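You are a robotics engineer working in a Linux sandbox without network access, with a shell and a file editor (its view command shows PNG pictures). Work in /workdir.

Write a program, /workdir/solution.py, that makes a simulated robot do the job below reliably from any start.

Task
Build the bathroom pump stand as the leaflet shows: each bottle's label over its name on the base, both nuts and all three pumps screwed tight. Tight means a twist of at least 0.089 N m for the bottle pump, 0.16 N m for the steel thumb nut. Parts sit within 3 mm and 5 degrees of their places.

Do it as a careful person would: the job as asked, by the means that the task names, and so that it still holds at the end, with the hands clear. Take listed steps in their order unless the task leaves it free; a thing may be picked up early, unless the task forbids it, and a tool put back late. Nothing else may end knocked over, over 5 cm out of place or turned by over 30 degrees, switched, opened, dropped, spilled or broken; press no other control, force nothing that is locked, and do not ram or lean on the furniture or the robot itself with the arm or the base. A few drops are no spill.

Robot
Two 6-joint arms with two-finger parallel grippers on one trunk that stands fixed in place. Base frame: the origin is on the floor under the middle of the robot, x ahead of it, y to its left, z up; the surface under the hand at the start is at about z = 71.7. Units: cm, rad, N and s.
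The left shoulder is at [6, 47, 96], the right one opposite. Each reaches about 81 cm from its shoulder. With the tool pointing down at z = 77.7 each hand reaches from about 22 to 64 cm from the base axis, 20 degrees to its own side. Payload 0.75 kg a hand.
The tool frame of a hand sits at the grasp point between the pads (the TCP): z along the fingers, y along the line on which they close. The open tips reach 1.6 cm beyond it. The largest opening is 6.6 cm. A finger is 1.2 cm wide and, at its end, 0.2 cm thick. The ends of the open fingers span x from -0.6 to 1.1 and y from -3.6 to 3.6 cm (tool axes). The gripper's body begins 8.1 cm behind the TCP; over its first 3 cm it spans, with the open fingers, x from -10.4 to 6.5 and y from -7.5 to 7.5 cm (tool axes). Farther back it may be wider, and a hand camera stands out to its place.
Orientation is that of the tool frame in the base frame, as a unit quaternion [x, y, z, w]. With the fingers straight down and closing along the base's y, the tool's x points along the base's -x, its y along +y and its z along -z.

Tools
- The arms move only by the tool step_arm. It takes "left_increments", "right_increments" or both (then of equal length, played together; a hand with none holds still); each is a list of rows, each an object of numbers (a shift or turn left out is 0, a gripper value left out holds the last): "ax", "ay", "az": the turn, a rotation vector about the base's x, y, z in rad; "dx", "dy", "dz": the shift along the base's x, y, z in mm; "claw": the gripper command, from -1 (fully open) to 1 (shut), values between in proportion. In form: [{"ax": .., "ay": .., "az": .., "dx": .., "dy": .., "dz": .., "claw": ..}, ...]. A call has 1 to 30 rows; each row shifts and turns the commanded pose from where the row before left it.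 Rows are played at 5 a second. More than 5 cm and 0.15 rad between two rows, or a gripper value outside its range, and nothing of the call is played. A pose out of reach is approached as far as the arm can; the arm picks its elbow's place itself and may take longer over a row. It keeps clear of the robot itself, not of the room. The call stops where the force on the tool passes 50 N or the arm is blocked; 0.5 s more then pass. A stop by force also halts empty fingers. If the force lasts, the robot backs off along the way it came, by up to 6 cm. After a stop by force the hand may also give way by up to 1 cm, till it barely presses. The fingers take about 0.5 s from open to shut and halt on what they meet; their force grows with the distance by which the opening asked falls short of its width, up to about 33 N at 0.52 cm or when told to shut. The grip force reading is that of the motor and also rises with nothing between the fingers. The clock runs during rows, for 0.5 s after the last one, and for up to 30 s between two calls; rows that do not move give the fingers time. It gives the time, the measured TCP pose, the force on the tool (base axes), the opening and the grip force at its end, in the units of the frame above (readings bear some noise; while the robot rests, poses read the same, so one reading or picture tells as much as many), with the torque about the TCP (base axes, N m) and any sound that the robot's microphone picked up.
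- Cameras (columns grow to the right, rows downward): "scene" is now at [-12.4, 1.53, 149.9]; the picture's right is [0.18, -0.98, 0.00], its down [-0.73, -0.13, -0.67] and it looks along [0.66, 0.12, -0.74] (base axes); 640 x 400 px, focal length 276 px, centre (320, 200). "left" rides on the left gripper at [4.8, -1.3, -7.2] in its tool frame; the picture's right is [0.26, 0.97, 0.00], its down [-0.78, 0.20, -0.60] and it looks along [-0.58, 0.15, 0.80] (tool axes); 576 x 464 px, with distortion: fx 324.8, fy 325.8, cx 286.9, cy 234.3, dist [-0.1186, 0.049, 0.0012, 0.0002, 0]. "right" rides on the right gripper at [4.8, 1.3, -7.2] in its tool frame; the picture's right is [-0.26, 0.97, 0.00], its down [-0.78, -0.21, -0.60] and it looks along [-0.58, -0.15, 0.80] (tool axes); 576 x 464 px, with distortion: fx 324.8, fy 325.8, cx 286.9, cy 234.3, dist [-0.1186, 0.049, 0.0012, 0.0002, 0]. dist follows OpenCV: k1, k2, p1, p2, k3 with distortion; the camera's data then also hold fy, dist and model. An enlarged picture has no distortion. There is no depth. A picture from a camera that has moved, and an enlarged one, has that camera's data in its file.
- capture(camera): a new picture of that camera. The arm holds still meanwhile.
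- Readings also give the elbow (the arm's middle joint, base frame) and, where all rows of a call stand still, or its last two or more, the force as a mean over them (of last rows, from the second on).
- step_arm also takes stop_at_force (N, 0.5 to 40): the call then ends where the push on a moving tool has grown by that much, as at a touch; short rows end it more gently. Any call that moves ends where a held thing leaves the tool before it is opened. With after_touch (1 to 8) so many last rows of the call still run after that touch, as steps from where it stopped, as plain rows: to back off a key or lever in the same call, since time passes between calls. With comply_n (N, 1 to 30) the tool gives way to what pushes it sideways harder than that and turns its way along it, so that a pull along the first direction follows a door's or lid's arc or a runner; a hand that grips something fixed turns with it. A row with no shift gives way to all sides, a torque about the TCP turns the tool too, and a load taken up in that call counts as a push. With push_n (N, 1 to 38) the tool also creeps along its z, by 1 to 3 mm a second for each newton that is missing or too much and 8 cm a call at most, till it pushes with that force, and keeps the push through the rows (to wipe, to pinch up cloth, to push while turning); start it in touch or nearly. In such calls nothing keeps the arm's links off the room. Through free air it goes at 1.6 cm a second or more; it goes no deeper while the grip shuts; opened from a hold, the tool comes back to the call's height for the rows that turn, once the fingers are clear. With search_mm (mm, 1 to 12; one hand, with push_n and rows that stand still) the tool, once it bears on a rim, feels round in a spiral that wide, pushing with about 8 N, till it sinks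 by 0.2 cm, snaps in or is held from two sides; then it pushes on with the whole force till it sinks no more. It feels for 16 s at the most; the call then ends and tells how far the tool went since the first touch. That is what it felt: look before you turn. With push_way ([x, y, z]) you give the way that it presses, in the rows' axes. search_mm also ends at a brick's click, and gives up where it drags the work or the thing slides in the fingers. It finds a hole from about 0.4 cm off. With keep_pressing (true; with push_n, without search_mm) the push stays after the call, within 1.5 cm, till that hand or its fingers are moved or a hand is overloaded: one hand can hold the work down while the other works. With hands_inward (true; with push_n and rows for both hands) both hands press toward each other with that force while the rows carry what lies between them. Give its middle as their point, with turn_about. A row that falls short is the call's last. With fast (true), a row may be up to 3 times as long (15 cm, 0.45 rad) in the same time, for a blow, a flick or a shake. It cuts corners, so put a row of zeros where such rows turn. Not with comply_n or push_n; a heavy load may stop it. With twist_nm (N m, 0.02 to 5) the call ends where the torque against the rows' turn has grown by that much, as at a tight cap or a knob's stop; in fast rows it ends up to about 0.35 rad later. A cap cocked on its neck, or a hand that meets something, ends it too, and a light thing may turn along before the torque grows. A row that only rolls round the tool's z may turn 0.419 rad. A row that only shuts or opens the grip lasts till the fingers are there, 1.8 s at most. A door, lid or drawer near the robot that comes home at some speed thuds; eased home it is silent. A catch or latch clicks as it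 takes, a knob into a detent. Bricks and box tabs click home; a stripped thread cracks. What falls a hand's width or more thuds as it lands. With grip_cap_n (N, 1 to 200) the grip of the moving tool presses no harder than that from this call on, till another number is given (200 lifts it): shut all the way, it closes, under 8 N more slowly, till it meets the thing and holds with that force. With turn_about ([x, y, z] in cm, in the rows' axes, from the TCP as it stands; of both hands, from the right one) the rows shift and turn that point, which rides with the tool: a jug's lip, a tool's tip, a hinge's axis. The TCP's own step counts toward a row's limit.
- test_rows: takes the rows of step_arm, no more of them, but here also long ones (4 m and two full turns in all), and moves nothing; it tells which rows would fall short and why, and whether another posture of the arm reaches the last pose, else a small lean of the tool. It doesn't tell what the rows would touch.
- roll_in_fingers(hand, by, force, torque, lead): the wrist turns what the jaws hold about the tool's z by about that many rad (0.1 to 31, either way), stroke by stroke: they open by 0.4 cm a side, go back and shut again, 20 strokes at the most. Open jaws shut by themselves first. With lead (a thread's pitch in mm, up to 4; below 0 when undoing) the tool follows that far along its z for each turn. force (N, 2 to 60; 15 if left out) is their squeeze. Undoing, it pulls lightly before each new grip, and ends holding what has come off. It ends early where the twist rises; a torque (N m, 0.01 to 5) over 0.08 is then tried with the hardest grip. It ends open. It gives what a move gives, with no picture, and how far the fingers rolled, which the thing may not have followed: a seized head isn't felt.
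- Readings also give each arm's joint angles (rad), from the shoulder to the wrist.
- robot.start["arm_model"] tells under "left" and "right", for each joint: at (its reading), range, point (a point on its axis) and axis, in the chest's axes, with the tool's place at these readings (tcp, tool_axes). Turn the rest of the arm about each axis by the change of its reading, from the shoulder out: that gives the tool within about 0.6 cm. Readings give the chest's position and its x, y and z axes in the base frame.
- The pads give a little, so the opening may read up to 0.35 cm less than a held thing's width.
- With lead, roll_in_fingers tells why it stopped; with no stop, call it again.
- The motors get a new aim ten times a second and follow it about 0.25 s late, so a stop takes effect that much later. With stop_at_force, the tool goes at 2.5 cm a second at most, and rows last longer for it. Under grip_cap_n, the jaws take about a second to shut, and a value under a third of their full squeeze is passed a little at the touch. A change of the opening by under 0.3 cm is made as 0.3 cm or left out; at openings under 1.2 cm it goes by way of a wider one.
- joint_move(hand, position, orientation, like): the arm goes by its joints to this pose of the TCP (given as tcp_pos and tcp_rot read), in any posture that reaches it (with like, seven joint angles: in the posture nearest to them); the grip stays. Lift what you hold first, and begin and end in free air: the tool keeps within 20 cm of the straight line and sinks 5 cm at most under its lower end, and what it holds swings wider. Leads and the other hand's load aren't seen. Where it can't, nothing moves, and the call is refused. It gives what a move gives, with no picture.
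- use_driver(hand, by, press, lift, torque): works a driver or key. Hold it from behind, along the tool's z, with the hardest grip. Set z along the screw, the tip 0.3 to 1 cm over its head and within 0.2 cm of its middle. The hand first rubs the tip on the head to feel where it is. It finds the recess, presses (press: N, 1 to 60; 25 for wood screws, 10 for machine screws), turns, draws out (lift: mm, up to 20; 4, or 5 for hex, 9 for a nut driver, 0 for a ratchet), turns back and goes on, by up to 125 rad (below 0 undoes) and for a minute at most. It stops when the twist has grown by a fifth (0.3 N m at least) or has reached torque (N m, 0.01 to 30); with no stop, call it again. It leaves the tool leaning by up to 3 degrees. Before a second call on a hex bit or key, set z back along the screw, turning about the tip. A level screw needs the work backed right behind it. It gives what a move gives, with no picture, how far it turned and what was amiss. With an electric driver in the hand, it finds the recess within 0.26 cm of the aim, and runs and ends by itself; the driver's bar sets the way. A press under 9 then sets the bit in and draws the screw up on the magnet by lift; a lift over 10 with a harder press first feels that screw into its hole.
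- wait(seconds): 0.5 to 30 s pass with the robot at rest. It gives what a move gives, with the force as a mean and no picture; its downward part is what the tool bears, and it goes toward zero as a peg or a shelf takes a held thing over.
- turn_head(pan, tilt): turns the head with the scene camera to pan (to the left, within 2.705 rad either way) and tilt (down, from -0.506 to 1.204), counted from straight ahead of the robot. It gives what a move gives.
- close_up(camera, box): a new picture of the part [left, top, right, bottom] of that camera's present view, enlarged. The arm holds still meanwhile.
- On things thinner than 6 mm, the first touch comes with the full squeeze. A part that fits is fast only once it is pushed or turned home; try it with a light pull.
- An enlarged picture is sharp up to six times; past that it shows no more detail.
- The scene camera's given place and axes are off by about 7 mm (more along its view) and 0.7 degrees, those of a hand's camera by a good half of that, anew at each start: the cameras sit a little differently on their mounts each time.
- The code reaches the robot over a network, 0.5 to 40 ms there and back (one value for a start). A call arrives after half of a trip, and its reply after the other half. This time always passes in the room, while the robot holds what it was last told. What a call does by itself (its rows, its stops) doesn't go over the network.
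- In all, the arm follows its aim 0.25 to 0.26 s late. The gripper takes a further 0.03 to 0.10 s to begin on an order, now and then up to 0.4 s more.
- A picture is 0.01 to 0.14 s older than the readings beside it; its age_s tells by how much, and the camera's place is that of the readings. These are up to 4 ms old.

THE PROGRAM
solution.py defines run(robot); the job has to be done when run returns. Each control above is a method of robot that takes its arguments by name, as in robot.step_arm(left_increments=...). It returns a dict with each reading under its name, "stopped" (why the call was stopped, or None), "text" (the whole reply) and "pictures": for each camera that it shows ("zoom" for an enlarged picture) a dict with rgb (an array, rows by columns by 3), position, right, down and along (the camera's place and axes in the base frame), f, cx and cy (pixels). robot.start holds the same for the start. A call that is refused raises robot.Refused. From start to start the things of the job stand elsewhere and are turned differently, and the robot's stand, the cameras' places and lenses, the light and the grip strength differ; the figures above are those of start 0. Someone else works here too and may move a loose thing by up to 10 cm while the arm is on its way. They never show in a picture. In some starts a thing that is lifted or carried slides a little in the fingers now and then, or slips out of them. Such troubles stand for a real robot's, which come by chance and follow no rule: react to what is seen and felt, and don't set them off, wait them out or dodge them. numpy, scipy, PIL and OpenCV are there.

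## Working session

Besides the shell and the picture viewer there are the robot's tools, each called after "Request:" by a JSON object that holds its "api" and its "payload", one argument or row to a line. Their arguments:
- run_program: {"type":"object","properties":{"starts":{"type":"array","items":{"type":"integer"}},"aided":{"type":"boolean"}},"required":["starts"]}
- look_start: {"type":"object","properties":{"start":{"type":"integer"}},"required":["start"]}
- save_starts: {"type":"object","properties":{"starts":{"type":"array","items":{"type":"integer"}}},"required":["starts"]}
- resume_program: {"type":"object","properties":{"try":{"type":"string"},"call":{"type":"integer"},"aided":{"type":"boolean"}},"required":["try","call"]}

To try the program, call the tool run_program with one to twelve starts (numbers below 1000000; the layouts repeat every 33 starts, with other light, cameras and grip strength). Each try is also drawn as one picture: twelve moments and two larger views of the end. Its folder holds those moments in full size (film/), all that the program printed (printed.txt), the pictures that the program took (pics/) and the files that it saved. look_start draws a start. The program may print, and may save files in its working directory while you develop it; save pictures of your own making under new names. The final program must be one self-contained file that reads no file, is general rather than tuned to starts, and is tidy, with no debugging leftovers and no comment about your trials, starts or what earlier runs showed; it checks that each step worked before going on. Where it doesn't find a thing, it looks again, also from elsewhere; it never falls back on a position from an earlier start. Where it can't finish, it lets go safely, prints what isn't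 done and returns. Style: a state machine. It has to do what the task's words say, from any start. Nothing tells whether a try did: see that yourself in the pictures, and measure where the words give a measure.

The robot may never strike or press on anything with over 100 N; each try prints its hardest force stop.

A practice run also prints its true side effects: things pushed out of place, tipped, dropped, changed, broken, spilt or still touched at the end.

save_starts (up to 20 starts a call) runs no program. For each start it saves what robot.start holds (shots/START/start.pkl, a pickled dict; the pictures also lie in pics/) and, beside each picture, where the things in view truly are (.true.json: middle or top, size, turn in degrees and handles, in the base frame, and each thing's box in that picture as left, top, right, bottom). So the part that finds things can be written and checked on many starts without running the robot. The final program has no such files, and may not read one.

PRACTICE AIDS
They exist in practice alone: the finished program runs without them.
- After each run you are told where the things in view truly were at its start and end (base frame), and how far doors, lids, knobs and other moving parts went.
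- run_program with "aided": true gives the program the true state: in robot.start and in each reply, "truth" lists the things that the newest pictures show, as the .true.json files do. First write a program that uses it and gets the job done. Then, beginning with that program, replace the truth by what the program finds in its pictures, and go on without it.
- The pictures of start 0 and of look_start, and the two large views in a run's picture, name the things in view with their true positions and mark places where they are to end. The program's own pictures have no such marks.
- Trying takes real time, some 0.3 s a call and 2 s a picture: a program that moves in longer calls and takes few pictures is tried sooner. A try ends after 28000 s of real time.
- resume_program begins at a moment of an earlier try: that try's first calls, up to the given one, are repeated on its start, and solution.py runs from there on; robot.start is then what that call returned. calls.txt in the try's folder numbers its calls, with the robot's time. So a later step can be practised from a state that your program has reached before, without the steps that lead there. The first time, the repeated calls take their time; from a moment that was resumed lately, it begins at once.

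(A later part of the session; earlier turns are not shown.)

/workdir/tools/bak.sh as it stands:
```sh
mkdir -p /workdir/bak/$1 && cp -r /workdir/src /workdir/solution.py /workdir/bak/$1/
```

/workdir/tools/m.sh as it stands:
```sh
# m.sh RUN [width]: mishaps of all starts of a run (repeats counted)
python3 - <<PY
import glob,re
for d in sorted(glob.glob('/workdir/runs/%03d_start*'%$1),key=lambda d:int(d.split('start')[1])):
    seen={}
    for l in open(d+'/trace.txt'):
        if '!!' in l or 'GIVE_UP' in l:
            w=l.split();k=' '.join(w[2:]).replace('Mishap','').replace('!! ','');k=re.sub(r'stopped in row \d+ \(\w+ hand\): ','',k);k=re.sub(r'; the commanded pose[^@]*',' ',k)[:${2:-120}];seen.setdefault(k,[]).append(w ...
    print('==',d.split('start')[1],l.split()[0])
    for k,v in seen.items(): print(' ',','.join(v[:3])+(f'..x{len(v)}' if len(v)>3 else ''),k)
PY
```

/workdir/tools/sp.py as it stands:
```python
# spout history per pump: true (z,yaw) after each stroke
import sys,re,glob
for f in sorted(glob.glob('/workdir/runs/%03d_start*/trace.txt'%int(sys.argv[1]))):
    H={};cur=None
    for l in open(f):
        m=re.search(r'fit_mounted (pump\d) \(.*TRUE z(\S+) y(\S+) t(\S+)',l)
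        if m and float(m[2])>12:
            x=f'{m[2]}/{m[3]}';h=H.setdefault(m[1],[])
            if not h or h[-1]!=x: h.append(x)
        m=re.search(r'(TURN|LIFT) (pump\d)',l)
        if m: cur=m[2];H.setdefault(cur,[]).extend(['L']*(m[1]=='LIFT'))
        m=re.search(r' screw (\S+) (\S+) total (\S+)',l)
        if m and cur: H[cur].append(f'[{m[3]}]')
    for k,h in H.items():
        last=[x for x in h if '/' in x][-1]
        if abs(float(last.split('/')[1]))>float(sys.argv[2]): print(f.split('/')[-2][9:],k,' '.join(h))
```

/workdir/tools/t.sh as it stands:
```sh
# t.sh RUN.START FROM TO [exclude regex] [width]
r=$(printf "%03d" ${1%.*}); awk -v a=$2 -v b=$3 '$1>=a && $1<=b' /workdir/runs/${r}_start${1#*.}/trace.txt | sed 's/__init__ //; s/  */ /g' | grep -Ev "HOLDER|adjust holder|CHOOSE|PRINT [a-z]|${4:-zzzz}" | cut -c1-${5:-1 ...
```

Request:
{"api": "run_program", "payload": {
  "starts": [192,225,258,291,256,169,180,214,100,101,105,106],
  "aided": true
}}

```text
start 192: the program ran to its end; ended at 1295 s after 1189 calls; force stops 0; side effects: none; picture: runs/051_start192/film.png
truly, at the start (base frame, cm): pump stand base middle [44.9, 6.7, 79.2], turned 126.0 degrees; square shampoo bottle middle [59.1, 30.8, 79.0], turned -23.0 degrees; square conditioner bottle middle [48.5, 45.0, 79.0], turned -94.0 degrees; square body wash bottle middle [31.4, 31.8, 79.0], turned 24.0 degrees; collar plate middle [61.2, 8.4, 74.1], turned -95.0 degrees; bottle pump middle [42.4, -24.8, 73.5], turned -51.0 degrees; bottle pump middle [62.7, -40.0, 74.6], turned -148.0 degrees; bottle pump middle [34.7, -35.5, 74.0], turned -151.0 degrees; steel thumb nut middle [54.1, -9.0, 73.0], turned -27.0 degrees; steel thumb nut middle [39.8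, -41.2, 73.0], turned -118.0 degrees; wooden pump holder middle [56.1, -29.8, 77.7], turned -73.0 degrees; wooden plate rest middle [61.2, 8.4, 73.1], turned -95.0 degrees
truly, at the end (base frame, cm): pump stand base middle [37.0, 2.3, 79.2], turned 105.0 degrees; square shampoo bottle middle [38.6, -3.7, 79.8], turned 104.0 degrees; square conditioner bottle middle [37.0, 2.3, 79.8], turned 104.0 degrees; square body wash bottle middle [35.4, 8.3, 79.8], turned 104.0 degrees; collar plate middle [37.0, 2.2, 84.6], turned -75.0 degrees; bottle pump middle [37.7, 2.5, 82.5], turned 106.0 degrees; bottle pump middle [39.3, -3.5, 82.5], turned 105.0 degrees; bottle pump middle [36.0, 8.5, 82.5], turned 107.0 degrees; steel thumb nut middle [40.0, -8.8, 85.5], turned 69.0 degrees; steel thumb nut middle [34.0, 13.4, 85.5], turned -36.0 degrees
calls 1189 clock 1295 cpu 157 mishaps 0 PRINT The pump stand is built.

start 225: the program ran to its end; ended at 1481 s after 1333 calls; force stops 0; side effects: none; picture: runs/051_start225/film.png
truly, at the start (base frame, cm): pump stand base middle [44.9, 6.7, 79.2], turned 126.0 degrees; square shampoo bottle middle [59.1, 30.8, 79.0], turned -23.0 degrees; square conditioner bottle middle [48.5, 45.0, 79.0], turned -94.0 degrees; square body wash bottle middle [31.4, 31.8, 79.0], turned 24.0 degrees; collar plate middle [61.2, 8.4, 74.1], turned -95.0 degrees; bottle pump middle [42.0, -24.2, 73.7], turned -50.0 degrees; bottle pump middle [62.7, -40.0, 74.6], turned -148.0 degrees; bottle pump middle [34.7, -35.5, 74.0], turned -151.0 degrees; steel thumb nut middle [54.1, -9.0, 73.0], turned -27.0 degrees; steel thumb nut middle [39.8, -41.2, 73.0], turned -118.0 degrees; wooden pump holder middle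 [56.1, -29.8, 77.7], turned -73.0 degrees; wooden plate rest middle [61.2, 8.4, 73.1], turned -95.0 degrees
truly, at the end (base frame, cm): pump stand base middle [38.7, 4.8, 79.2], turned 114.0 degrees; square shampoo bottle middle [41.2, -0.9, 79.8], turned 113.0 degrees; square conditioner bottle middle [38.7, 4.8, 79.8], turned 113.0 degrees; square body wash bottle middle [36.1, 10.5, 79.8], turned 113.0 degrees; collar plate middle [38.7, 4.7, 84.6], turned -66.0 degrees; bottle pump middle [41.9, -0.7, 82.5], turned 99.0 degrees; bottle pump middle [36.7, 10.7, 82.5], turned 115.0 degrees; bottle pump middle [39.3, 5.1, 82.5], turned 116.0 degrees; steel thumb nut middle [43.4, -5.7, 85.5], turned -72.0 degrees; steel thumb nut middle [33.9, 15.3, 85.5], turned -13.0 degrees
calls 1333 clock 1480 cpu 199 mishaps 1 PRINT The pump stand is built.

start 258: the program ran to its end; ended at 1312 s after 1181 calls; force stops 0; side effects: none; picture: runs/051_start258/film.png
truly, at the start (base frame, cm): pump stand base middle [44.9, 6.8, 79.2], turned 126.0 degrees; square shampoo bottle middle [59.1, 30.8, 79.0], turned -23.0 degrees; square conditioner bottle middle [48.4, 45.0, 79.0], turned -94.0 degrees; square body wash bottle middle [31.4, 31.8, 79.0], turned 24.0 degrees; collar plate middle [61.2, 8.4, 74.1], turned -95.0 degrees; bottle pump middle [42.0, -24.1, 73.7], turned -49.0 degrees; bottle pump middle [62.7, -40.0, 74.6], turned -148.0 degrees; bottle pump middle [34.3, -35.6, 74.1], turned -153.0 degrees; steel thumb nut middle [54.1, -9.0, 73.0], turned -27.0 degrees; steel thumb nut middle [39.9, -41.2, 73.0], turned -118.0 degrees; wooden pump holder middle [56.1, -29.8, 77.7], turned -73.0 degrees; wooden plate rest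 middle [61.2, 8.4, 73.1], turned -95.0 degrees
truly, at the end (base frame, cm): pump stand base middle [36.1, 3.3, 79.2], turned 102.0 degrees; square shampoo bottle middle [37.4, -2.7, 79.8], turned 101.0 degrees; square conditioner bottle middle [36.1, 3.3, 79.8], turned 101.0 degrees; square body wash bottle middle [34.8, 9.4, 79.8], turned 101.0 degrees; collar plate middle [36.2, 3.3, 84.6], turned -78.0 degrees; bottle pump middle [36.8, 3.5, 82.5], turned 104.0 degrees; bottle pump middle [35.5, 9.5, 82.5], turned 104.0 degrees; bottle pump middle [38.1, -2.6, 82.5], turned 102.0 degrees; steel thumb nut middle [38.5, -7.9, 85.5], turned 64.0 degrees; steel thumb nut middle [33.7, 14.6, 85.5], turned 80.0 degrees
calls 1181 clock 1312 cpu 171 mishaps 2 PRINT The pump stand is built.

start 291: the program ran to its end; ended at 1437 s after 1305 calls; force stops 0; side effects: none; picture: runs/051_start291/film.png
truly, at the start (base frame, cm): pump stand base middle [44.9, 6.8, 79.2], turned 126.0 degrees; square shampoo bottle middle [59.1, 30.8, 79.0], turned -23.0 degrees; square conditioner bottle middle [48.4, 45.0, 79.0], turned -94.0 degrees; square body wash bottle middle [31.4, 31.8, 79.0], turned 24.0 degrees; collar plate middle [61.2, 8.4, 74.1], turned -95.0 degrees; bottle pump middle [42.0, -24.1, 73.7], turned -50.0 degrees; bottle pump middle [62.7, -40.0, 74.6], turned -148.0 degrees; bottle pump middle [34.6, -35.5, 74.0], turned -150.0 degrees; steel thumb nut middle [54.1, -9.0, 73.0], turned -27.0 degrees; steel thumb nut middle [39.8, -41.2, 73.0], turned -118.0 degrees; wooden plate rest middle [61.2, 8.4, 73.1], turned -95.0 degrees
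truly, at the end (base frame, cm): pump stand base middle [36.9, 3.5, 79.2], turned 109.0 degrees; square shampoo bottle middle [38.9, -2.4, 79.8], turned 107.0 degrees; square conditioner bottle middle [36.9, 3.5, 79.8], turned 108.0 degrees; square body wash bottle middle [34.9, 9.3, 79.8], turned 108.0 degrees; collar plate middle [37.0, 3.4, 84.6], turned -71.0 degrees; bottle pump middle [37.6, 3.7, 82.5], turned 109.0 degrees; bottle pump middle [39.6, -2.2, 82.5], turned 109.0 degrees; bottle pump middle [35.6, 9.6, 82.5], turned 112.0 degrees; steel thumb nut middle [40.6, -7.4, 85.5], turned 72.0 degrees; steel thumb nut middle [33.2, 14.4, 85.5], turned -8.0 degrees
calls 1305 clock 1437 cpu 176 mishaps 8 PRINT The pump stand is built.

start 256: the program ran to its end; ended at 1255 s after 1167 calls; force stops 0; side effects: none; picture: runs/051_start256/film.png
truly, at the start (base frame, cm): pump stand base middle [37.8, 7.1, 78.0], turned -134.0 degrees; square shampoo bottle middle [59.0, 44.2, 77.8], turned 131.0 degrees; square conditioner bottle middle [51.2, 33.1, 77.8], turned -170.0 degrees; square body wash bottle middle [40.6, 35.9, 77.8], turned -2.0 degrees; collar plate middle [56.9, 8.8, 72.9], turned -89.0 degrees; bottle pump middle [51.4, -7.8, 72.6], turned -92.0 degrees; bottle pump middle [59.0, -41.1, 72.4], turned -20.0 degrees; bottle pump middle [64.7, -29.6, 72.6], turned -21.0 degrees; steel thumb nut middle [33.3, -31.7, 71.8], turned 163.0 degrees; steel thumb nut middle [42.3, -41.3, 71.8], turned -52.0 degrees; wooden pump holder middle [54.3, -25.6, 76.5], turned -91.0 degrees; wooden plate rest middle [56.9, 8.8, 71.9], turned -89.0 degrees; pump stand leaflet middle [72.6, 5.3, 84.4], turned -91.0 degrees
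truly, at the end (base frame, cm): pump stand base middle [36.5, 4.3, 78.0], turned -142.0 degrees; square shampoo bottle middle [41.4, 8.1, 78.6], turned -144.0 degrees; square conditioner bottle middle [36.5, 4.3, 78.6], turned -144.0 degrees; square body wash bottle middle [31.6, 0.6, 78.6], turned -143.0 degrees; collar plate middle [36.4, 4.3, 83.4], turned 38.0 degrees; bottle pump middle [36.0, 4.9, 81.3], turned -142.0 degrees; bottle pump middle [31.1, 1.1, 81.3], turned -142.0 degrees; bottle pump middle [40.9, 8.7, 81.3], turned -141.0 degrees; steel thumb nut middle [27.4, -2.7, 84.3], turned 16.0 degrees; steel thumb nut middle [45.6, 11.4, 84.3], turned -114.0 degrees
calls 1167 clock 1255 cpu 131 mishaps 1 PRINT The pump stand is built.

start 169: the program ran to its end; ended at 1079 s after 1011 calls; force stops 0; side effects: none; picture: runs/051_start169/film.png
truly, at the start (base frame, cm): pump stand base middle [33.7, 8.1, 78.5], turned 72.0 degrees; square shampoo bottle middle [43.3, 28.5, 78.2], turned 125.0 degrees; square conditioner bottle middle [51.3, 39.1, 78.2], turned 150.0 degrees; square body wash bottle middle [33.6, 37.1, 78.2], turned -92.0 degrees; collar plate middle [53.9, 9.8, 73.4], turned -76.0 degrees; bottle pump middle [39.9, 4.2, 73.0], turned 137.0 degrees; bottle pump middle [56.9, -6.8, 73.1], turned 74.0 degrees; bottle pump middle [37.7, -3.3, 73.0], turned 64.0 degrees; steel thumb nut middle [51.6, -44.0, 72.2], turned 97.0 degrees; steel thumb nut middle [51.0, -7.1, 72.2], turned 141.0 degrees; wooden pump holder middle [61.0, -21.4, 76.9], turned -76.0 degrees; wooden plate rest middle [53.9, 9.8, 72.3], turned -76.0 degrees; pump stand leaflet middle [76.0, 11.1, 84.8], turned -83.0 degrees
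truly, at the end (base frame, cm): pump stand base middle [30.6, 15.7, 78.5], turned 79.0 degrees; square shampoo bottle middle [29.4, 9.6, 79.0], turned 78.0 degrees; square conditioner bottle middle [30.6, 15.7, 79.0], turned 77.0 degrees; square body wash bottle middle [31.9, 21.7, 79.0], turned 79.0 degrees; collar plate middle [30.6, 15.6, 83.8], turned 79.0 degrees; bottle pump middle [30.6, 16.4, 81.8], turned -178.0 degrees; bottle pump middle [32.5, 21.6, 82.6], turned 76.0 degrees; bottle pump middle [30.1, 9.5, 81.8], turned 80.0 degrees; steel thumb nut middle [28.4, 4.4, 84.8], turned 163.0 degrees; steel thumb nut middle [32.9, 27.0, 84.8], turned -170.0 degrees
calls 1011 clock 1079 cpu 81 mishaps 0 PRINT Not done: the pump isn't tight

start 180: the program ran to its end; ended at 1646 s after 1475 calls; force stops 0; side effects: none; picture: runs/051_start180/film.png
truly, at the start (base frame, cm): pump stand base middle [25.4, 18.8, 78.1], turned 128.0 degrees; square shampoo bottle middle [34.6, 64.2, 77.9], turned -173.0 degrees; square conditioner bottle middle [37.6, 47.7, 73.5], turned -69.0 degrees; square body wash bottle middle [42.1, 37.9, 75.6], turned 105.0 degrees; collar plate middle [43.6, 28.9, 73.0], turned -74.0 degrees; bottle pump middle [45.0, -13.3, 73.5], turned 169.0 degrees; bottle pump middle [41.9, -27.4, 72.6], turned -173.0 degrees; bottle pump middle [55.8, -25.5, 72.4], turned -46.0 degrees; steel thumb nut middle [46.8, 11.3, 71.9], turned 114.0 degrees; steel thumb nut middle [58.7, 12.5, 71.9], turned -106.0 degrees; pump stand leaflet middle [62.3, 33.2, 84.4], turned -59.0 degrees; wooden plate rest middle [43.7, 29.0, 72.0], turned -73.0 degrees; wooden pump holder middle [49.0, -12.1, 76.6], turned -78.0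 degrees
truly, at the end (base frame, cm): pump stand base middle [29.5, 13.8, 78.1], turned 128.0 degrees; square shampoo bottle middle [33.3, 8.9, 78.7], turned 127.0 degrees; square conditioner bottle middle [29.5, 13.8, 78.7], turned 127.0 degrees; square body wash bottle middle [25.7, 18.7, 78.7], turned 127.0 degrees; collar plate middle [29.5, 13.9, 83.5], turned -52.0 degrees; bottle pump middle [30.1, 14.3, 81.4], turned 128.0 degrees; bottle pump middle [33.9, 9.4, 81.4], turned 129.0 degrees; bottle pump middle [26.2, 19.2, 81.4], turned 130.0 degrees; steel thumb nut middle [36.6, 4.8, 84.4], turned -128.0 degrees; steel thumb nut middle [22.4, 22.9, 84.4], turned 15.0 degrees
calls 1475 clock 1645 cpu 280 mishaps 18 PRINT The pump stand is built.

start 214: the program ran to its end; ended at 1315 s after 1216 calls; force stops 0; side effects: none; picture: runs/051_start214/film.png
truly, at the start (base frame, cm): pump stand base middle [25.7, 12.7, 79.2], turned -114.0 degrees; square shampoo bottle middle [23.1, 62.2, 79.0], turned -80.0 degrees; square conditioner bottle middle [34.5, 36.1, 79.0], turned -70.0 degrees; square body wash bottle middle [47.1, 57.3, 79.0], turned -17.0 degrees; collar plate middle [49.7, 18.0, 74.1], turned -81.0 degrees; bottle pump middle [34.3, -23.0, 73.8], turned 52.0 degrees; bottle pump middle [60.0, -14.1, 73.8], turned -152.0 degrees; bottle pump middle [35.1, -11.8, 73.8], turned 179.0 degrees; steel thumb nut middle [36.2, -39.8, 73.0], turned -71.0 degrees; wooden plate rest middle [49.7, 18.0, 73.1], turned -81.0 degrees; wooden pump holder middle [52.0, -17.2, 77.7], turned -78.0 degrees; pump stand leaflet middle [69.9, 18.7, 85.6], turned -82.0 degrees
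truly, at the end (base frame, cm): pump stand base middle [26.8, 16.8, 79.2], turned -114.0 degrees; square shampoo bottle middle [29.3, 22.5, 79.8], turned -115.0 degrees; square conditioner bottle middle [26.8, 16.8, 79.8], turned -115.0 degrees; square body wash bottle middle [24.3, 11.1, 79.8], turned -114.0 degrees; collar plate middle [26.7, 16.7, 84.6], turned -113.0 degrees; bottle pump middle [23.6, 11.4, 82.5], turned -112.0 degrees; bottle pump middle [28.6, 22.7, 82.5], turned -113.0 degrees; bottle pump middle [26.1, 17.0, 82.5], turned -113.0 degrees; steel thumb nut middle [31.4, 27.3, 85.5], turned 98.0 degrees; steel thumb nut middle [22.2, 6.2, 85.5], turned 165.0 degrees
calls 1216 clock 1315 cpu 142 mishaps 0 PRINT The pump stand is built.

start 100: the program ran to its end; ended at 1209 s after 1167 calls; force stops 0; side effects: none; picture: runs/051_start100/film.png
truly, at the start (base frame, cm): pump stand base middle [27.5, 16.5, 77.9], turned 90.0 degrees; square shampoo bottle middle [50.2, 46.6, 77.7], turned 113.0 degrees; square conditioner bottle middle [38.0, 14.7, 77.7], turned 85.0 degrees; square body wash bottle middle [33.4, 35.5, 77.7], turned -136.0 degrees; collar plate middle [47.2, 3.0, 72.9], turned -85.0 degrees; bottle pump middle [29.3, -19.0, 72.8], turned 101.0 degrees; bottle pump middle [32.4, -1.2, 72.5], turned 38.0 degrees; bottle pump middle [25.1, -7.1, 72.5], turned -173.0 degrees; steel thumb nut middle [53.3, -12.8, 71.7], turned 59.0 degrees; steel thumb nut middle [29.6, -20.6, 71.7], turned -4.0 degrees; pump stand leaflet middle [66.5, 13.4, 84.3], turned -88.0 degrees; wooden plate rest middle [47.2, 3.0, 71.8], turned -85.0 degrees; wooden pump holder middle [51.7, -28.1, 76.4], turned -89.0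 degrees
truly, at the end (base frame, cm): pump stand base middle [26.6, 16.5, 77.9], turned 73.0 degrees; square shampoo bottle middle [24.7, 10.6, 78.5], turned 72.0 degrees; square conditioner bottle middle [26.6, 16.5, 78.5], turned 72.0 degrees; square body wash bottle middle [28.4, 22.5, 78.5], turned 71.0 degrees; collar plate middle [26.5, 16.5, 83.3], turned 73.0 degrees; bottle pump middle [25.4, 10.4, 81.2], turned 73.0 degrees; bottle pump middle [27.2, 16.4, 81.2], turned 73.0 degrees; bottle pump middle [29.1, 22.3, 81.2], turned 73.0 degrees; steel thumb nut middle [30.0, 27.5, 84.3], turned 121.0 degrees; steel thumb nut middle [23.2, 5.6, 84.3], turned 46.0 degrees
calls 1167 clock 1208 cpu 109 mishaps 0 PRINT The pump stand is built.

start 101: the program ran to its end; ended at 1093 s after 1027 calls; force stops 0; side effects: none; picture: runs/051_start101/film.png
truly, at the start (base frame, cm): pump stand base middle [35.0, 0.1, 78.6], turned -76.0 degrees; square shampoo bottle middle [56.6, 28.4, 78.4], turned -92.0 degrees; square conditioner bottle middle [34.4, 19.8, 78.4], turned -53.0 degrees; square body wash bottle middle [44.9, 18.7, 78.4], turned -22.0 degrees; collar plate middle [54.6, -2.8, 73.6], turned -81.0 degrees; bottle pump middle [39.0, -17.8, 73.2], turned -19.0 degrees; bottle pump middle [31.9, -41.6, 73.0], turned 29.0 degrees; bottle pump middle [49.1, -52.3, 73.2], turned -50.0 degrees; steel thumb nut middle [51.5, -19.5, 72.4], turned 55.0 degrees; steel thumb nut middle [29.0, -55.4, 72.4], turned -160.0 degrees; wooden pump holder middle [43.7, -42.5, 82.9], turned 75.0 degrees; wooden plate rest middle [54.6, -2.8, 72.5], turned -81.0 degrees; pump stand leaflet middle [73.2, -15.1, 85.0], turned -109.0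 degrees
truly, at the end (base frame, cm): pump stand base middle [34.4, 0.0, 78.6], turned -78.0 degrees; square shampoo bottle middle [33.1, 6.0, 79.2], turned -79.0 degrees; square conditioner bottle middle [34.4, 0.0, 79.2], turned -79.0 degrees; square body wash bottle middle [35.7, -6.1, 79.2], turned -79.0 degrees; collar plate middle [34.3, -0.1, 84.0], turned -78.0 degrees; bottle pump middle [33.7, -0.2, 81.9], turned -78.0 degrees; bottle pump middle [35.0, -6.2, 81.9], turned -80.0 degrees; bottle pump middle [32.4, 5.9, 81.9], turned -77.0 degrees; steel thumb nut middle [36.8, -11.3, 85.0], turned -45.0 degrees; steel thumb nut middle [32.0, 11.2, 85.0], turned 115.0 degrees; wooden pump holder middle [43.7, -42.5, 82.9], turned 75.0 degrees
calls 1027 clock 1092 cpu 91 mishaps 0 PRINT The pump stand is built.

start 105: the program ran to its end; ended at 1227 s after 1203 calls; force stops 0; side effects: none; picture: runs/051_start105/film.png
truly, at the start (base frame, cm): pump stand base middle [41.3, -4.5, 79.4], turned -87.0 degrees; square shampoo bottle middle [29.0, 12.5, 79.1], turned 56.0 degrees; square conditioner bottle middle [25.8, 22.9, 79.1], turned -148.0 degrees; square body wash bottle middle [30.2, 33.0, 79.1], turned 99.0 degrees; collar plate middle [55.4, 7.6, 74.3], turned -90.0 degrees; bottle pump middle [47.2, -27.8, 73.6], turned 134.0 degrees; bottle pump middle [50.3, -46.9, 73.7], turned 165.0 degrees; bottle pump middle [42.7, -42.6, 73.7], turned 111.0 degrees; steel thumb nut middle [60.5, -13.1, 73.1], turned 75.0 degrees; steel thumb nut middle [41.4, -37.7, 73.1], turned -99.0 degrees; wooden plate rest middle [55.4, 7.6, 73.2], turned -90.0 degrees; wooden pump holder middle [57.2, -32.9, 77.8], turned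 -84.0 degrees; pump stand leaflet middle [75.8, 12.7, 85.7], turned -83.0 degrees
truly, at the end (base frame, cm): pump stand base middle [41.5, -4.7, 79.4], turned -88.0 degrees; square shampoo bottle middle [41.2, 1.5, 79.9], turned -89.0 degrees; square conditioner bottle middle [41.5, -4.7, 79.9], turned -89.0 degrees; square body wash bottle middle [41.7, -10.9, 79.9], turned -89.0 degrees; collar plate middle [41.5, -4.8, 84.7], turned -88.0 degrees; bottle pump middle [40.8, -4.7, 82.7], turned -87.0 degrees; bottle pump middle [40.6, 1.5, 82.7], turned -87.0 degrees; bottle pump middle [41.0, -10.9, 82.7], turned -89.0 degrees; steel thumb nut middle [41.1, 6.8, 85.7], turned 146.0 degrees; steel thumb nut middle [41.9, -16.2, 85.7], turned 168.0 degrees
calls 1203 clock 1226 cpu 105 mishaps 1 PRINT The pump stand is built.

start 106: the program ran to its end; ended at 1229 s after 1219 calls; force stops 0; side effects: none; picture: runs/051_start106/film.png
truly, at the start (base frame, cm): pump stand base middle [38.7, 8.8, 78.8], turned 106.0 degrees; square shampoo bottle middle [58.1, 47.9, 78.6], turned 130.0 degrees; square conditioner bottle middle [35.1, 27.6, 78.6], turned 65.0 degrees; square body wash bottle middle [44.5, 28.7, 78.6], turned 31.0 degrees; collar plate middle [57.7, 8.6, 73.8], turned -90.0 degrees; bottle pump middle [67.5, -22.4, 73.4], turned 145.0 degrees; bottle pump middle [41.7, -21.8, 73.4], turned 60.0 degrees; bottle pump middle [50.0, -32.2, 73.2], turned -87.0 degrees; steel thumb nut middle [50.3, -1.4, 72.6], turned -82.0 degrees; steel thumb nut middle [32.0, -15.8, 72.6], turned -101.0 degrees; wooden plate rest middle [57.7, 8.6, 72.7], turned -90.0 degrees; wooden pump holder middle [62.6, -21.8, 77.3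], turned -107.0 degrees
truly, at the end (base frame, cm): pump stand base middle [37.4, 8.6, 78.8], turned 99.0 degrees; square shampoo bottle middle [38.3, 2.5, 79.4], turned 97.0 degrees; square conditioner bottle middle [37.4, 8.6, 79.4], turned 97.0 degrees; square body wash bottle middle [36.4, 14.7, 79.4], turned 97.0 degrees; collar plate middle [37.4, 8.6, 84.2], turned -81.0 degrees; bottle pump middle [37.1, 14.9, 82.1], turned 100.0 degrees; bottle pump middle [38.0, 8.7, 82.1], turned 99.0 degrees; bottle pump middle [39.0, 2.6, 82.1], turned 100.0 degrees; steel thumb nut middle [39.1, -2.7, 85.2], turned -68.0 degrees; steel thumb nut middle [35.6, 20.0, 85.2], turned -13.0 degrees
calls 1219 clock 1228 cpu 104 mishaps 0 PRINT The pump stand is built.
```

```bash
cd /workdir; sh tools/bak.sh n >/dev/null; sh tools/m.sh 51; sh tools/t.sh 51.169 740 1011 'fit<|steer|press|find |see_stand' 220 | cut -c1-170 | tail -120
```

```text
== 100 1167
== 101 1027
== 105 1203
  1145 GRIP pump0 ("the fingers don't get to their place") @ reach<grip
== 106 1219
== 169 1011
  1010 GIVE_UP pump0
== 180 1475
  62,75,91..x12 EXAMINE shampoo ("the bottle isn't where it was thought") @ examine
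  114 EXAMINE pump2 ("the pump isn't where it was thought") @ examine
  380,422,446 GRASP conditioner ('the held thing left the tool @ play<follow<pass_through<grasp
  459,471 EXAMINE conditioner ("the bottle isn't where it was thought") @ examine
== 192 1189
== 214 1216
== 225 1333
  101 EXAMINE pump2 ("the pump isn't where it was thought") @ examine
== 256 1167
  433 GRASP nut0 ("the nut isn't where it was") @ grasp
== 258 1181
  105 EXAMINE pump2 ("the pump isn't where it was thought") @ examine
  492 GRASP nut1 ("the fingers didn't close on the nut") @ _take_hold<grasp
== 291 1305
  68 EXAMINE pump2 ("the pump isn't where it was thought") @ examine
  179 GRASP shampoo ('the fingers have met something') @ reach<grasp
  219 RELEASE shampoo ('the arm has no straight way to its aim') @ line<pass_through<release
  528 GRASP nut1 ("the nut isn't where it was") @ grasp
  748 SEAT pump1 ('the arm has no straight way to its aim') @ line<pass_through<seat
  750 RELEASE pump1 ('the arm has no straight way to its aim') @ line<pass_through<release
  889 GRASP pump2 ("the pump isn't where it was") @ grasp
  1048 GRIP pump2 ('the fingers have met something') @ reach<grip
 798 841 GRASP pump2
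 801 847 adjust pump2 True (39.72,-5.28,73.10 y-26.5 t90.3) ERR[-0.08 -0.13 0.1 ] y64 t90 
 804 852 set_opening right 0.0 -> 2.99 grip32.7 
 805 854 CARRY pump2
 807 854 see_load (39.99,-5.28,76.46 y-26.5 t90.2) ERR[ 0.09 -0.23 0.15] y70 t90 open2.99 
 810 860 see_load (29.90,9.42,98.23 y-114.7 t0.1) ERR[-0.15 -0.38 0.13] y-119 t0 open2.99 
 810 860 SEAT pump2
 815 862 see_load (30.00,9.02,96.30 y-114.5 t0.2) ERR[-0.15 -0.38 0.1 ] y-118 t0 open2.99 
 820 866 lower to 9.30 at 9.43 
 821 868 lower to 7.60 at 7.50 
 822 872 lower to 1.70 at 1.49 
 823 874 lower to -0.30 at 0.21 
 823 874 RELEASE pump2
 828 877 fit_mounted pump2 (-6.27,-0.03,13.74 y160.8 t0.5) TRUE z13.8 y160 t0 
 828 877 GRIP pump2
 828 877 stroke pump2 l w3.0 t0 o1.4 c0.0 slot-6 [-2.4 3.3] for [ 2.78 -3.51] 
 832 885 fit_mounted pump2 (-6.25,-0.07,13.74 y160.1 t1.1) TRUE z13.8 y160 t0 
 837 891 LIFT pump2
 838 893 set_opening left 0.0 -> 2.93 grip32.8 
 839 895 lower to 1.70 at 1.57 
 842 897 twist 2.76 torque 0.11 z86.77 
 842 897 SEAT pump2
 847 898 see_load (30.28,9.61,86.95 y82.1 t0.4) ERR[0.08 0.01 0.15] y83 t0 open2.93 
 852 902 lower to -0.30 at 0.22 
 852 902 RELEASE pump2
 857 906 fit_mounted pump2 (-6.22,-0.03,13.73 y1.7 t0.8) TRUE z13.8 y2 t0 
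 857 906 GRIP pump2
 857 906 stroke pump2 l w3.0 t0 o1.4 c0.0 slot-6 [-2. 3.7] for [6.28] 
 860 909 fit_mounted pump2 (-6.26,0.11,13.92 y2.5 t0.5) TRUE z13.8 y2 t0 
 861 911 twist 0.10 torque 0.13 z94.51 
 862 912 twist 0.10 torque 0.11 z94.53 
 863 912 twist 0.10 torque 0.07 z94.51 
 864 914 twist 0.10 torque 0.09 z94.51 
 865 914 twist -0.10 torque -0.11 z94.52 
 866 915 twist -0.10 torque -0.08 z94.52 
 867 916 twist -0.10 torque -0.04 z94.52 
 868 916 twist -0.10 torque -0.08 z94.51 
 873 923 TURN pump2
 874 924 set_opening left 0.0 -> 2.95 grip19.4 
 876 926 twist 1.20 torque 0.07 z85.44 
 877 928 twist 1.20 torque 0.01 z85.42 
 878 929 twist 1.20 torque 0.12 z85.32 
 879 930 twist 0.10 torque 0.10 z85.33 
 879 930 screw 3.70 False total 3.7 tight False idle 0.087 
 884 933 fit_mounted pump2 (-6.19,0.00,13.50 y152.4 t0.8) TRUE z13.5 y152 t0 
 884 933 GRIP pump2
 884 933 stroke pump2 l w3.0 t0 o1.4 c0.0 slot-6 [-2.6 3.2] for [6.28] 
 887 937 fit_mounted pump2 (-6.32,0.03,13.54 y151.6 t0.9) TRUE z13.5 y152 t0 
 889 941 TURN pump2
 890 942 set_opening left 0.0 -> 2.95 grip19.2 
 892 945 twist 1.20 torque 0.03 z85.02 
 893 946 twist 1.20 torque 0.12 z84.94 
 894 947 twist 0.80 torque 0.18 z84.91 
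 894 947 screw 3.20 False total 6.9 tight False idle 0.087 
 899 950 fit_mounted pump2 (-6.27,-0.05,13.38 y-35.1 t1.3) TRUE z13.3 y-31 t0 
 899 950 GRIP pump2
 899 950 stroke pump2 l w3.0 t0 o1.4 c0.0 slot-6 [-2.7 3. ] for [6.28] 
 902 954 fit_mounted pump2 (-6.22,0.12,13.41 y-30.7 t1.2) TRUE z13.3 y-31 t0 
 905 959 TURN pump2
 906 960 set_opening left 0.0 -> 2.95 grip19.6 
 908 962 twist 1.20 torque 0.05 z84.96 
 909 963 twist 1.20 torque 0.07 z84.86 
 910 964 twist 0.60 torque 0.13 z84.83 
 910 964 screw 3.00 False total 9.9 tight False idle 0.087 
 915 968 fit_mounted pump2 (-6.33,-0.02,13.11 y156.9 t0.6) TRUE z13.1 y156 t0 
 915 968 GRIP pump2
 915 968 stroke pump2 l w3.0 t0 o1.4 c0.0 slot-6 [-2.5 3.3] for [6.28] 
 918 972 fit_mounted pump2 (-6.37,0.07,13.17 y156.2 t1.0) TRUE z13.1 y156 t0 
 921 977 TURN pump2
 922 978 set_opening left 0.0 -> 2.95 grip19.6 
 924 980 twist 0.60 torque 0.05 z84.49 
 925 981 twist 0.20 torque 0.10 z84.48 
 926 982 twist 0.20 torque 0.04 z84.47 
 927 982 twist 0.20 torque 0.05 z84.46 
 928 983 twist 0.20 torque 0.05 z84.46 
 929 984 twist 0.20 torque 0.04 z84.46 
 930 984 twist 0.20 torque 0.04 z84.44 
 932 986 twist 0.20 torque 0.07 z84.42 
 933 987 twist 0.20 torque 0.06 z84.39 
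 934 988 twist 0.20 torque 0.12 z84.35 
 935 989 twist 0.20 torque 0.19 z84.37 
 936 989 twist 0.07 torque 0.21 z84.36 
 937 990 twist 0.07 torque 0.25 z84.36 
 938 991 twist 0.07 torque 0.64 z84.36 
 938 991 screw 2.81 True total 12.7 tight True idle 0.087 
 943 994 fit_mounted pump2 (-6.18,-0.03,12.93 y0.1 t0.7) TRUE z13.0 y1 t0 
 943 994 REVIEW pump2
 949 994 route pump0 r w0.4 t26 o2.2 c0.6 @59,-7 -> r w0.4 t29 o2.2 c0.1 @42,5 
 949 994 GRASP pump0
 953 1008 adjust pump0 True (59.42,-6.78,73.05 y-15.2 t90.0) ERR[-0.11 -0.13 -0.02] y75 t90 
 960 1016 set_opening right 0.0 -> 0.29 grip33.2 
 961 1018 CARRY pump0
 963 1018 see_load (59.40,-6.66,85.95 y-14.6 t90.3) ERR[-0.15 -0.13 -0.01] y76 t90 open0.29 
 966 1021 see_load (41.69,5.07,76.29 y59.7 t90.1) ERR[-0.08 -0.11 0.02] y150 t90 open0.29 
 966 1021 SET_DOWN pump0
 968 1024 RELEASE pump0
 971 1027 EXAMINE pump0
 976 1037 examine pump0 (41.50,5.30,72.98 y57.8 t89.4) ERR[-0.1 -0.13 -0.12] y148 t90 w0.00 frontTrue 
 976 1037 route pump0 l w3.0 t45 o2.2 c0.2 @41,5 -> l w3.0 t45 o2.2 c1.6 slot6 
 976 1037 GRASP pump0
 979 1044 adjust pump0 True (41.56,5.39,73.01 y57.9 t89.6) ERR[-0.04 -0.04 -0.08] y148 t90 
 984 1050 set_opening left 0.0 -> 2.99 grip32.7 
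 985 1052 CARRY pump0
 987 1052 see_load (41.51,5.76,76.02 y57.4 t90.5) ERR[-0.01 0.25 -0.04] y148 t90 open2.99 
 990 1057 see_load (31.74,21.80,98.42 y77.7 t0.1) ERR[0.14 0.05 0.32] y77 t0 open2.99 
 990 1057 SEAT pump0
 995 1059 see_load (31.88,21.77,96.59 y78.3 t0.3) ERR[0.18 0.11 0.39] y78 t1 open2.99 
1002 1065 lower to 9.30 at 9.24 
1003 1066 lower to 7.60 at 7.55 
1004 1070 lower to 1.70 at 1.76 
1005 1072 lower to -0.30 at 0.35 
1005 1072 RELEASE pump0
1010 1076 fit_mounted pump0 (6.25,-0.02,13.81 y-2.6 t0.9) TRUE z13.8 y-3 t0 
1010 1076 GRIP pump0
1010 1076 stroke pump0 None 
1010 1076 GRIP pump0
1010 1076 stroke pump0 None 
1010 1076 GIVE_UP pump0
1010 1076 FINISH pump0
1011 1079 PRINT Not done: the pump isn't tight
```

```bash
cd /workdir && sh tools/t.sh 51.169 520 800 'fit<|steer|press|find |see_stand|twist|set_open|see_load' 220 | cut -c1-150 | grep -A70 'GRASP pump1' | tail -62; python3 tools/sp.py 51 8; python3 tools/sp.py 50 8; python3 tools/sp.py 49 8; python3 tools/sp.py 48 8
```

```text
 652 691 GRASP pump1
 655 698 adjust pump1 True (42.12,5.46,72.98 y46.9 t89.9) ERR[-0.15 -0.22 -0.07] y137 t90 
 659 704 CARRY pump1
 664 709 SEAT pump1
 673 713 lower to 9.30 at 9.31 
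 674 715 lower to 7.60 at 7.49 
 675 719 lower to 1.70 at 1.55 
 676 721 lower to -0.30 at 0.59 
 677 723 lower to 1.80 at 1.71 
 685 728 lower to -0.30 at -0.06 
 685 728 RELEASE pump1
 690 731 fit_mounted pump1 (-0.00,-0.08,13.63 y104.0 t1.1) TRUE z13.8 y104 t0 
 690 731 GRIP pump1
 690 731 stroke pump1 l w3.0 t0 o1.4 c0.0 slot0 [-3.5 2.3] for [ 1.78 -4.5 ] 
 694 736 fit_mounted pump1 (0.06,-0.03,13.82 y104.9 t1.3) TRUE z13.8 y104 t0 
 698 742 LIFT pump1
 700 745 lower to 1.70 at 1.76 
 703 747 lower to 0.00 at 0.18 
 703 747 RELEASE pump1
 708 750 fit_mounted pump1 (0.08,-0.00,13.78 y104.7 t1.1) TRUE z13.8 y105 t0 
 708 750 GRIP pump1
 708 750 stroke pump1 l w3.0 t0 o1.4 c0.0 slot0 [-0.3 5.4] for [6.28] 
 711 754 fit_mounted pump1 (0.03,0.00,13.82 y105.6 t0.2) TRUE z13.8 y105 t0 
 722 765 TURN pump1
 729 773 screw 5.40 False total 5.4 tight False idle 0.111 
 734 776 fit_mounted pump1 (-0.10,-0.08,13.46 y154.4 t0.6) TRUE z13.4 y155 t0 
 734 776 GRIP pump1
 734 776 stroke pump1 l w3.0 t0 o1.4 c0.0 slot0 [-2.6 3.1] for [6.28] 
 737 780 fit_mounted pump1 (-0.13,-0.03,13.46 y154.2 t1.0) TRUE z13.4 y155 t0 
 739 784 TURN pump1
 744 790 screw 3.10 False total 8.5 tight False idle 0.111 
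 749 793 fit_mounted pump1 (-0.05,-0.05,13.23 y-24.1 t1.6) TRUE z13.2 y-23 t0 
 749 793 GRIP pump1
 749 793 stroke pump1 l w3.0 t0 o1.4 c0.0 slot0 [-2.6 3.2] for [6.28] 
 752 797 fit_mounted pump1 (-0.11,0.08,13.21 y-23.7 t1.2) TRUE z13.2 y-23 t0 
 754 801 TURN pump1
 764 810 screw 3.20 False total 11.7 tight False idle 0.111 
 769 813 fit_mounted pump1 (-0.06,-0.00,13.03 y153.6 t0.4) TRUE z13.0 y153 t0 
 769 813 GRIP pump1
 769 813 stroke pump1 l w3.0 t0 o1.4 c0.0 slot0 [-2.6 3.1] for [6.28] 
 772 817 fit_mounted pump1 (-0.11,0.07,13.06 y153.3 t1.0) TRUE z13.0 y153 t0 
 774 821 TURN pump1
 782 828 screw 1.00 True total 12.7 tight True idle 0.111 
 787 831 fit_mounted pump1 (0.05,-0.02,13.01 y103.5 t1.4) TRUE z13.0 y103 t0 
 787 831 REVIEW pump1
 793 831 EXAMINE pump2
 798 841 examine pump2 (39.62,-5.29,73.07 y-26.4 t90.8) ERR[-0.17 -0.15 0.09] y64 t90 w0.00 frontTrue 
 798 841 route pump2 r w3.0 t34 o1.4 c0.5 @40,-5 -> r w3.0 t60 o2.2 c1.6 slot-6 
 798 841 GRASP pump2
169 pump1 13.8/104 L 13.8/105 [5.4] 13.4/155 [8.5] 13.2/-23 [11.7] 13.0/153 [12.7] 13.0/103
225 pump1 13.7/90 L 13.7/2 [5.5] 13.4/47 [8.7] 13.2/-136 [11.8] 13.0/44 [12.9] 12.9/-15
159 pump0 13.7/107 L 13.7/45 L 13.7/1 [0.7] 13.7/-25 [1.3] 13.7/-60 [2.8] 13.6/-146 [4.1] 13.5/139 [5.9] 13.4/38 [7.4] 13.3/-49 [9.1] 13.2/-147 [10.5] 13.1/133 [12.3] 13.0/41 [13.5] 12.9/-22
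107 pump0 13.8/1 [3.3] 13.6/172 [6.5] 13.4/-11 [9.6] 13.2/171 [12.8] 13.0/-10 [13.0] 13.0/-16
60 pump2 13.7/151 L 13.7/52 L 13.7/3 [0.6] 13.7/-31 [2.4] 13.6/-134 [3.6] 13.5/157 [5.5] 13.4/49 [6.8] 13.3/-25 [8.7] 13.2/-133 13.2/-132 [10.0] 13.1/154 [11.9] 13.0/45 [13.1] 12.9/-17
63 pump0 13.7/-119 L 13.7/1 [5.3] 13.4/58 [8.5] 13.2/-126 [11.6] 13.0/56 [13.1] 12.9/-16
64 pump2 13.7/-59 L 13.7/-20 L 13.7/2 [5.1] 13.4/70 [8.3] 13.2/-113 [11.5] 13.0/64 [13.5] 12.9/-48
93 pump0 13.7/169 L 13.7/-117 L 13.7/-30 L 13.7/2 [0.7] 13.7/-38 [1.2] 13.6/-66 [2.0] 13.6/-111 [3.9] 13.5/140 [5.3] 13.4/58 [5.8] 13.3/30 [6.6] 13.3/-14
```

```bash
cd /workdir && sh tools/t.sh 51.169 690 709 'xxx' 220 | cut -c1-190 | grep -v 'fit<_fit_m\|fit<<list' ; grep -h -B3 'lower to 0.00' runs/04[3-9]_*/trace.txt runs/05*/trace.txt | grep -v 'fit<' | cut -c1-170
```

```text
 690 731 fit<fitted> q0.80 n228 d[0.09 0.00 0.00|0.0 -0.0 0.5] 
 690 731 fit<see_stand> q0.76 n279 d[-0.06 0.01 -0.03|0.0 0.0 0.2] 
 690 731 see_stand (31.76,14.87,71.54 y80.8 t0.0) ERR[-0.14 -0.23 -0.06] y81 t0 drift[-0.11 -0.13 -0.02] 0.14 
 690 731 fit_mounted pump1 (-0.00,-0.08,13.63 y104.0 t1.1) TRUE z13.8 y104 t0 
 690 731 GRIP pump1
 690 731 stroke pump1 l w3.0 t0 o1.4 c0.0 slot0 [-3.5 2.3] for [ 1.78 -4.5 ] 
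 694 736 fit<fitted> q0.73 n522 d[0.01 0.03 -0.00|0.0 -0.0 0.0] 
 694 736 fit<see_stand> q0.70 n209 d[0.00 0.02 0.04|-0.0 0.1 0.1] 
 694 736 see_stand (31.90,15.04,71.57 y80.7 t0.0) ERR[-0. -0.06 -0.03] y81 t0 drift[0.02 0.02 0.01] 0.06 
 694 736 fit_mounted pump1 (0.06,-0.03,13.82 y104.9 t1.3) TRUE z13.8 y104 t0 
 696 740 steer 1 steps, miss d[-0.08 0.00 -0.10|0.4 -0.5 -0.6] 
 698 742 steer 1 steps, miss d[0.06 -0.02 0.10|-0.0 -0.0 0.1] 
 698 742 LIFT pump1
 699 743 set_opening left 0.0 -> 2.93 grip33.3 
 700 745 press miss d[-0.05 -0.02 0.06|0.1 0.4 0.1] F[-0.8, 0.2, -6.2] 
 700 745 lower to 1.70 at 1.76 
 702 745 fit<fitted> q0.69 n552 d[-0.35 0.29 -0.00|0.0 -0.0 0.5] 
 702 745 fit<see_stand> q0.76 n168 d[-0.07 -0.03 0.01|-0.0 0.0 0.1] 
 702 745 fit<_fit_swing> PUMP q0.69 n16 d[-0.10 -0.14 -0.01|-0.5 -0.0 0.0] 
 702 745 fit<_fit_swing> PUMP q0.61 n18 d[-0.12 -0.08 -0.00|-0.0 0.0 0.0] 
 702 745 fit<_fit_swing> PUMP q0.67 n18 d[-0.06 -0.20 -0.01|-1.0 -0.1 0.0] 
 702 745 see_stand (31.52,15.32,71.57 y81.3 t0.0) ERR[-0.08 -0.08 -0.03] y81 t0 drift[-0.01 0. 0.01] 0.10 
 703 747 press miss d[0.03 -0.03 0.18|-0.0 0.3 -0.1] F[0.8, -1.0, 7.4] 
 703 747 lower to 0.00 at 0.18 
 703 747 RELEASE pump1
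 708 750 fit<fitted> q0.69 n520 d[-0.00 0.00 -0.00|0.0 -0.0 -0.0] 
 708 750 fit<see_stand> q0.68 n202 d[0.04 -0.01 0.00|0.0 0.0 0.1] 
 708 750 see_stand (31.53,15.32,71.57 y81.3 t0.0) ERR[-0.07 -0.08 -0.03] y81 t0 drift[0.01 0. 0.01] 0.12 
 708 750 fit_mounted pump1 (0.08,-0.00,13.78 y104.7 t1.1) TRUE z13.8 y105 t0 
 708 750 GRIP pump1
 708 750 stroke pump1 l w3.0 t0 o1.4 c0.0 slot0 [-0.3 5.4] for [6.28] 
1021   1112  see_stand (38.51,8.06,71.16 y-161.2 t0.0) ERR[0.61 0.36 0.06] y-161 t0 drift[ 0.01 -0.02 -0.  ] 0.07 
1022   1114  press miss d[-0.28 -0.37 0.71|-0.8 -0.3 -0.4] F[-12.7, 10.6, 7.1] 
1022   1114  lower to 0.00 at 0.71 
--
 702    745  see_stand (31.52,15.32,71.57 y81.3 t0.0) ERR[-0.08 -0.08 -0.03] y81 t0 drift[-0.01  0.    0.01] 0.10 
 703    747  press miss d[0.03 -0.03 0.18|-0.0 0.3 -0.1] F[0.8, -1.0, 7.4] 
 703    747  lower to 0.00 at 0.18 
```

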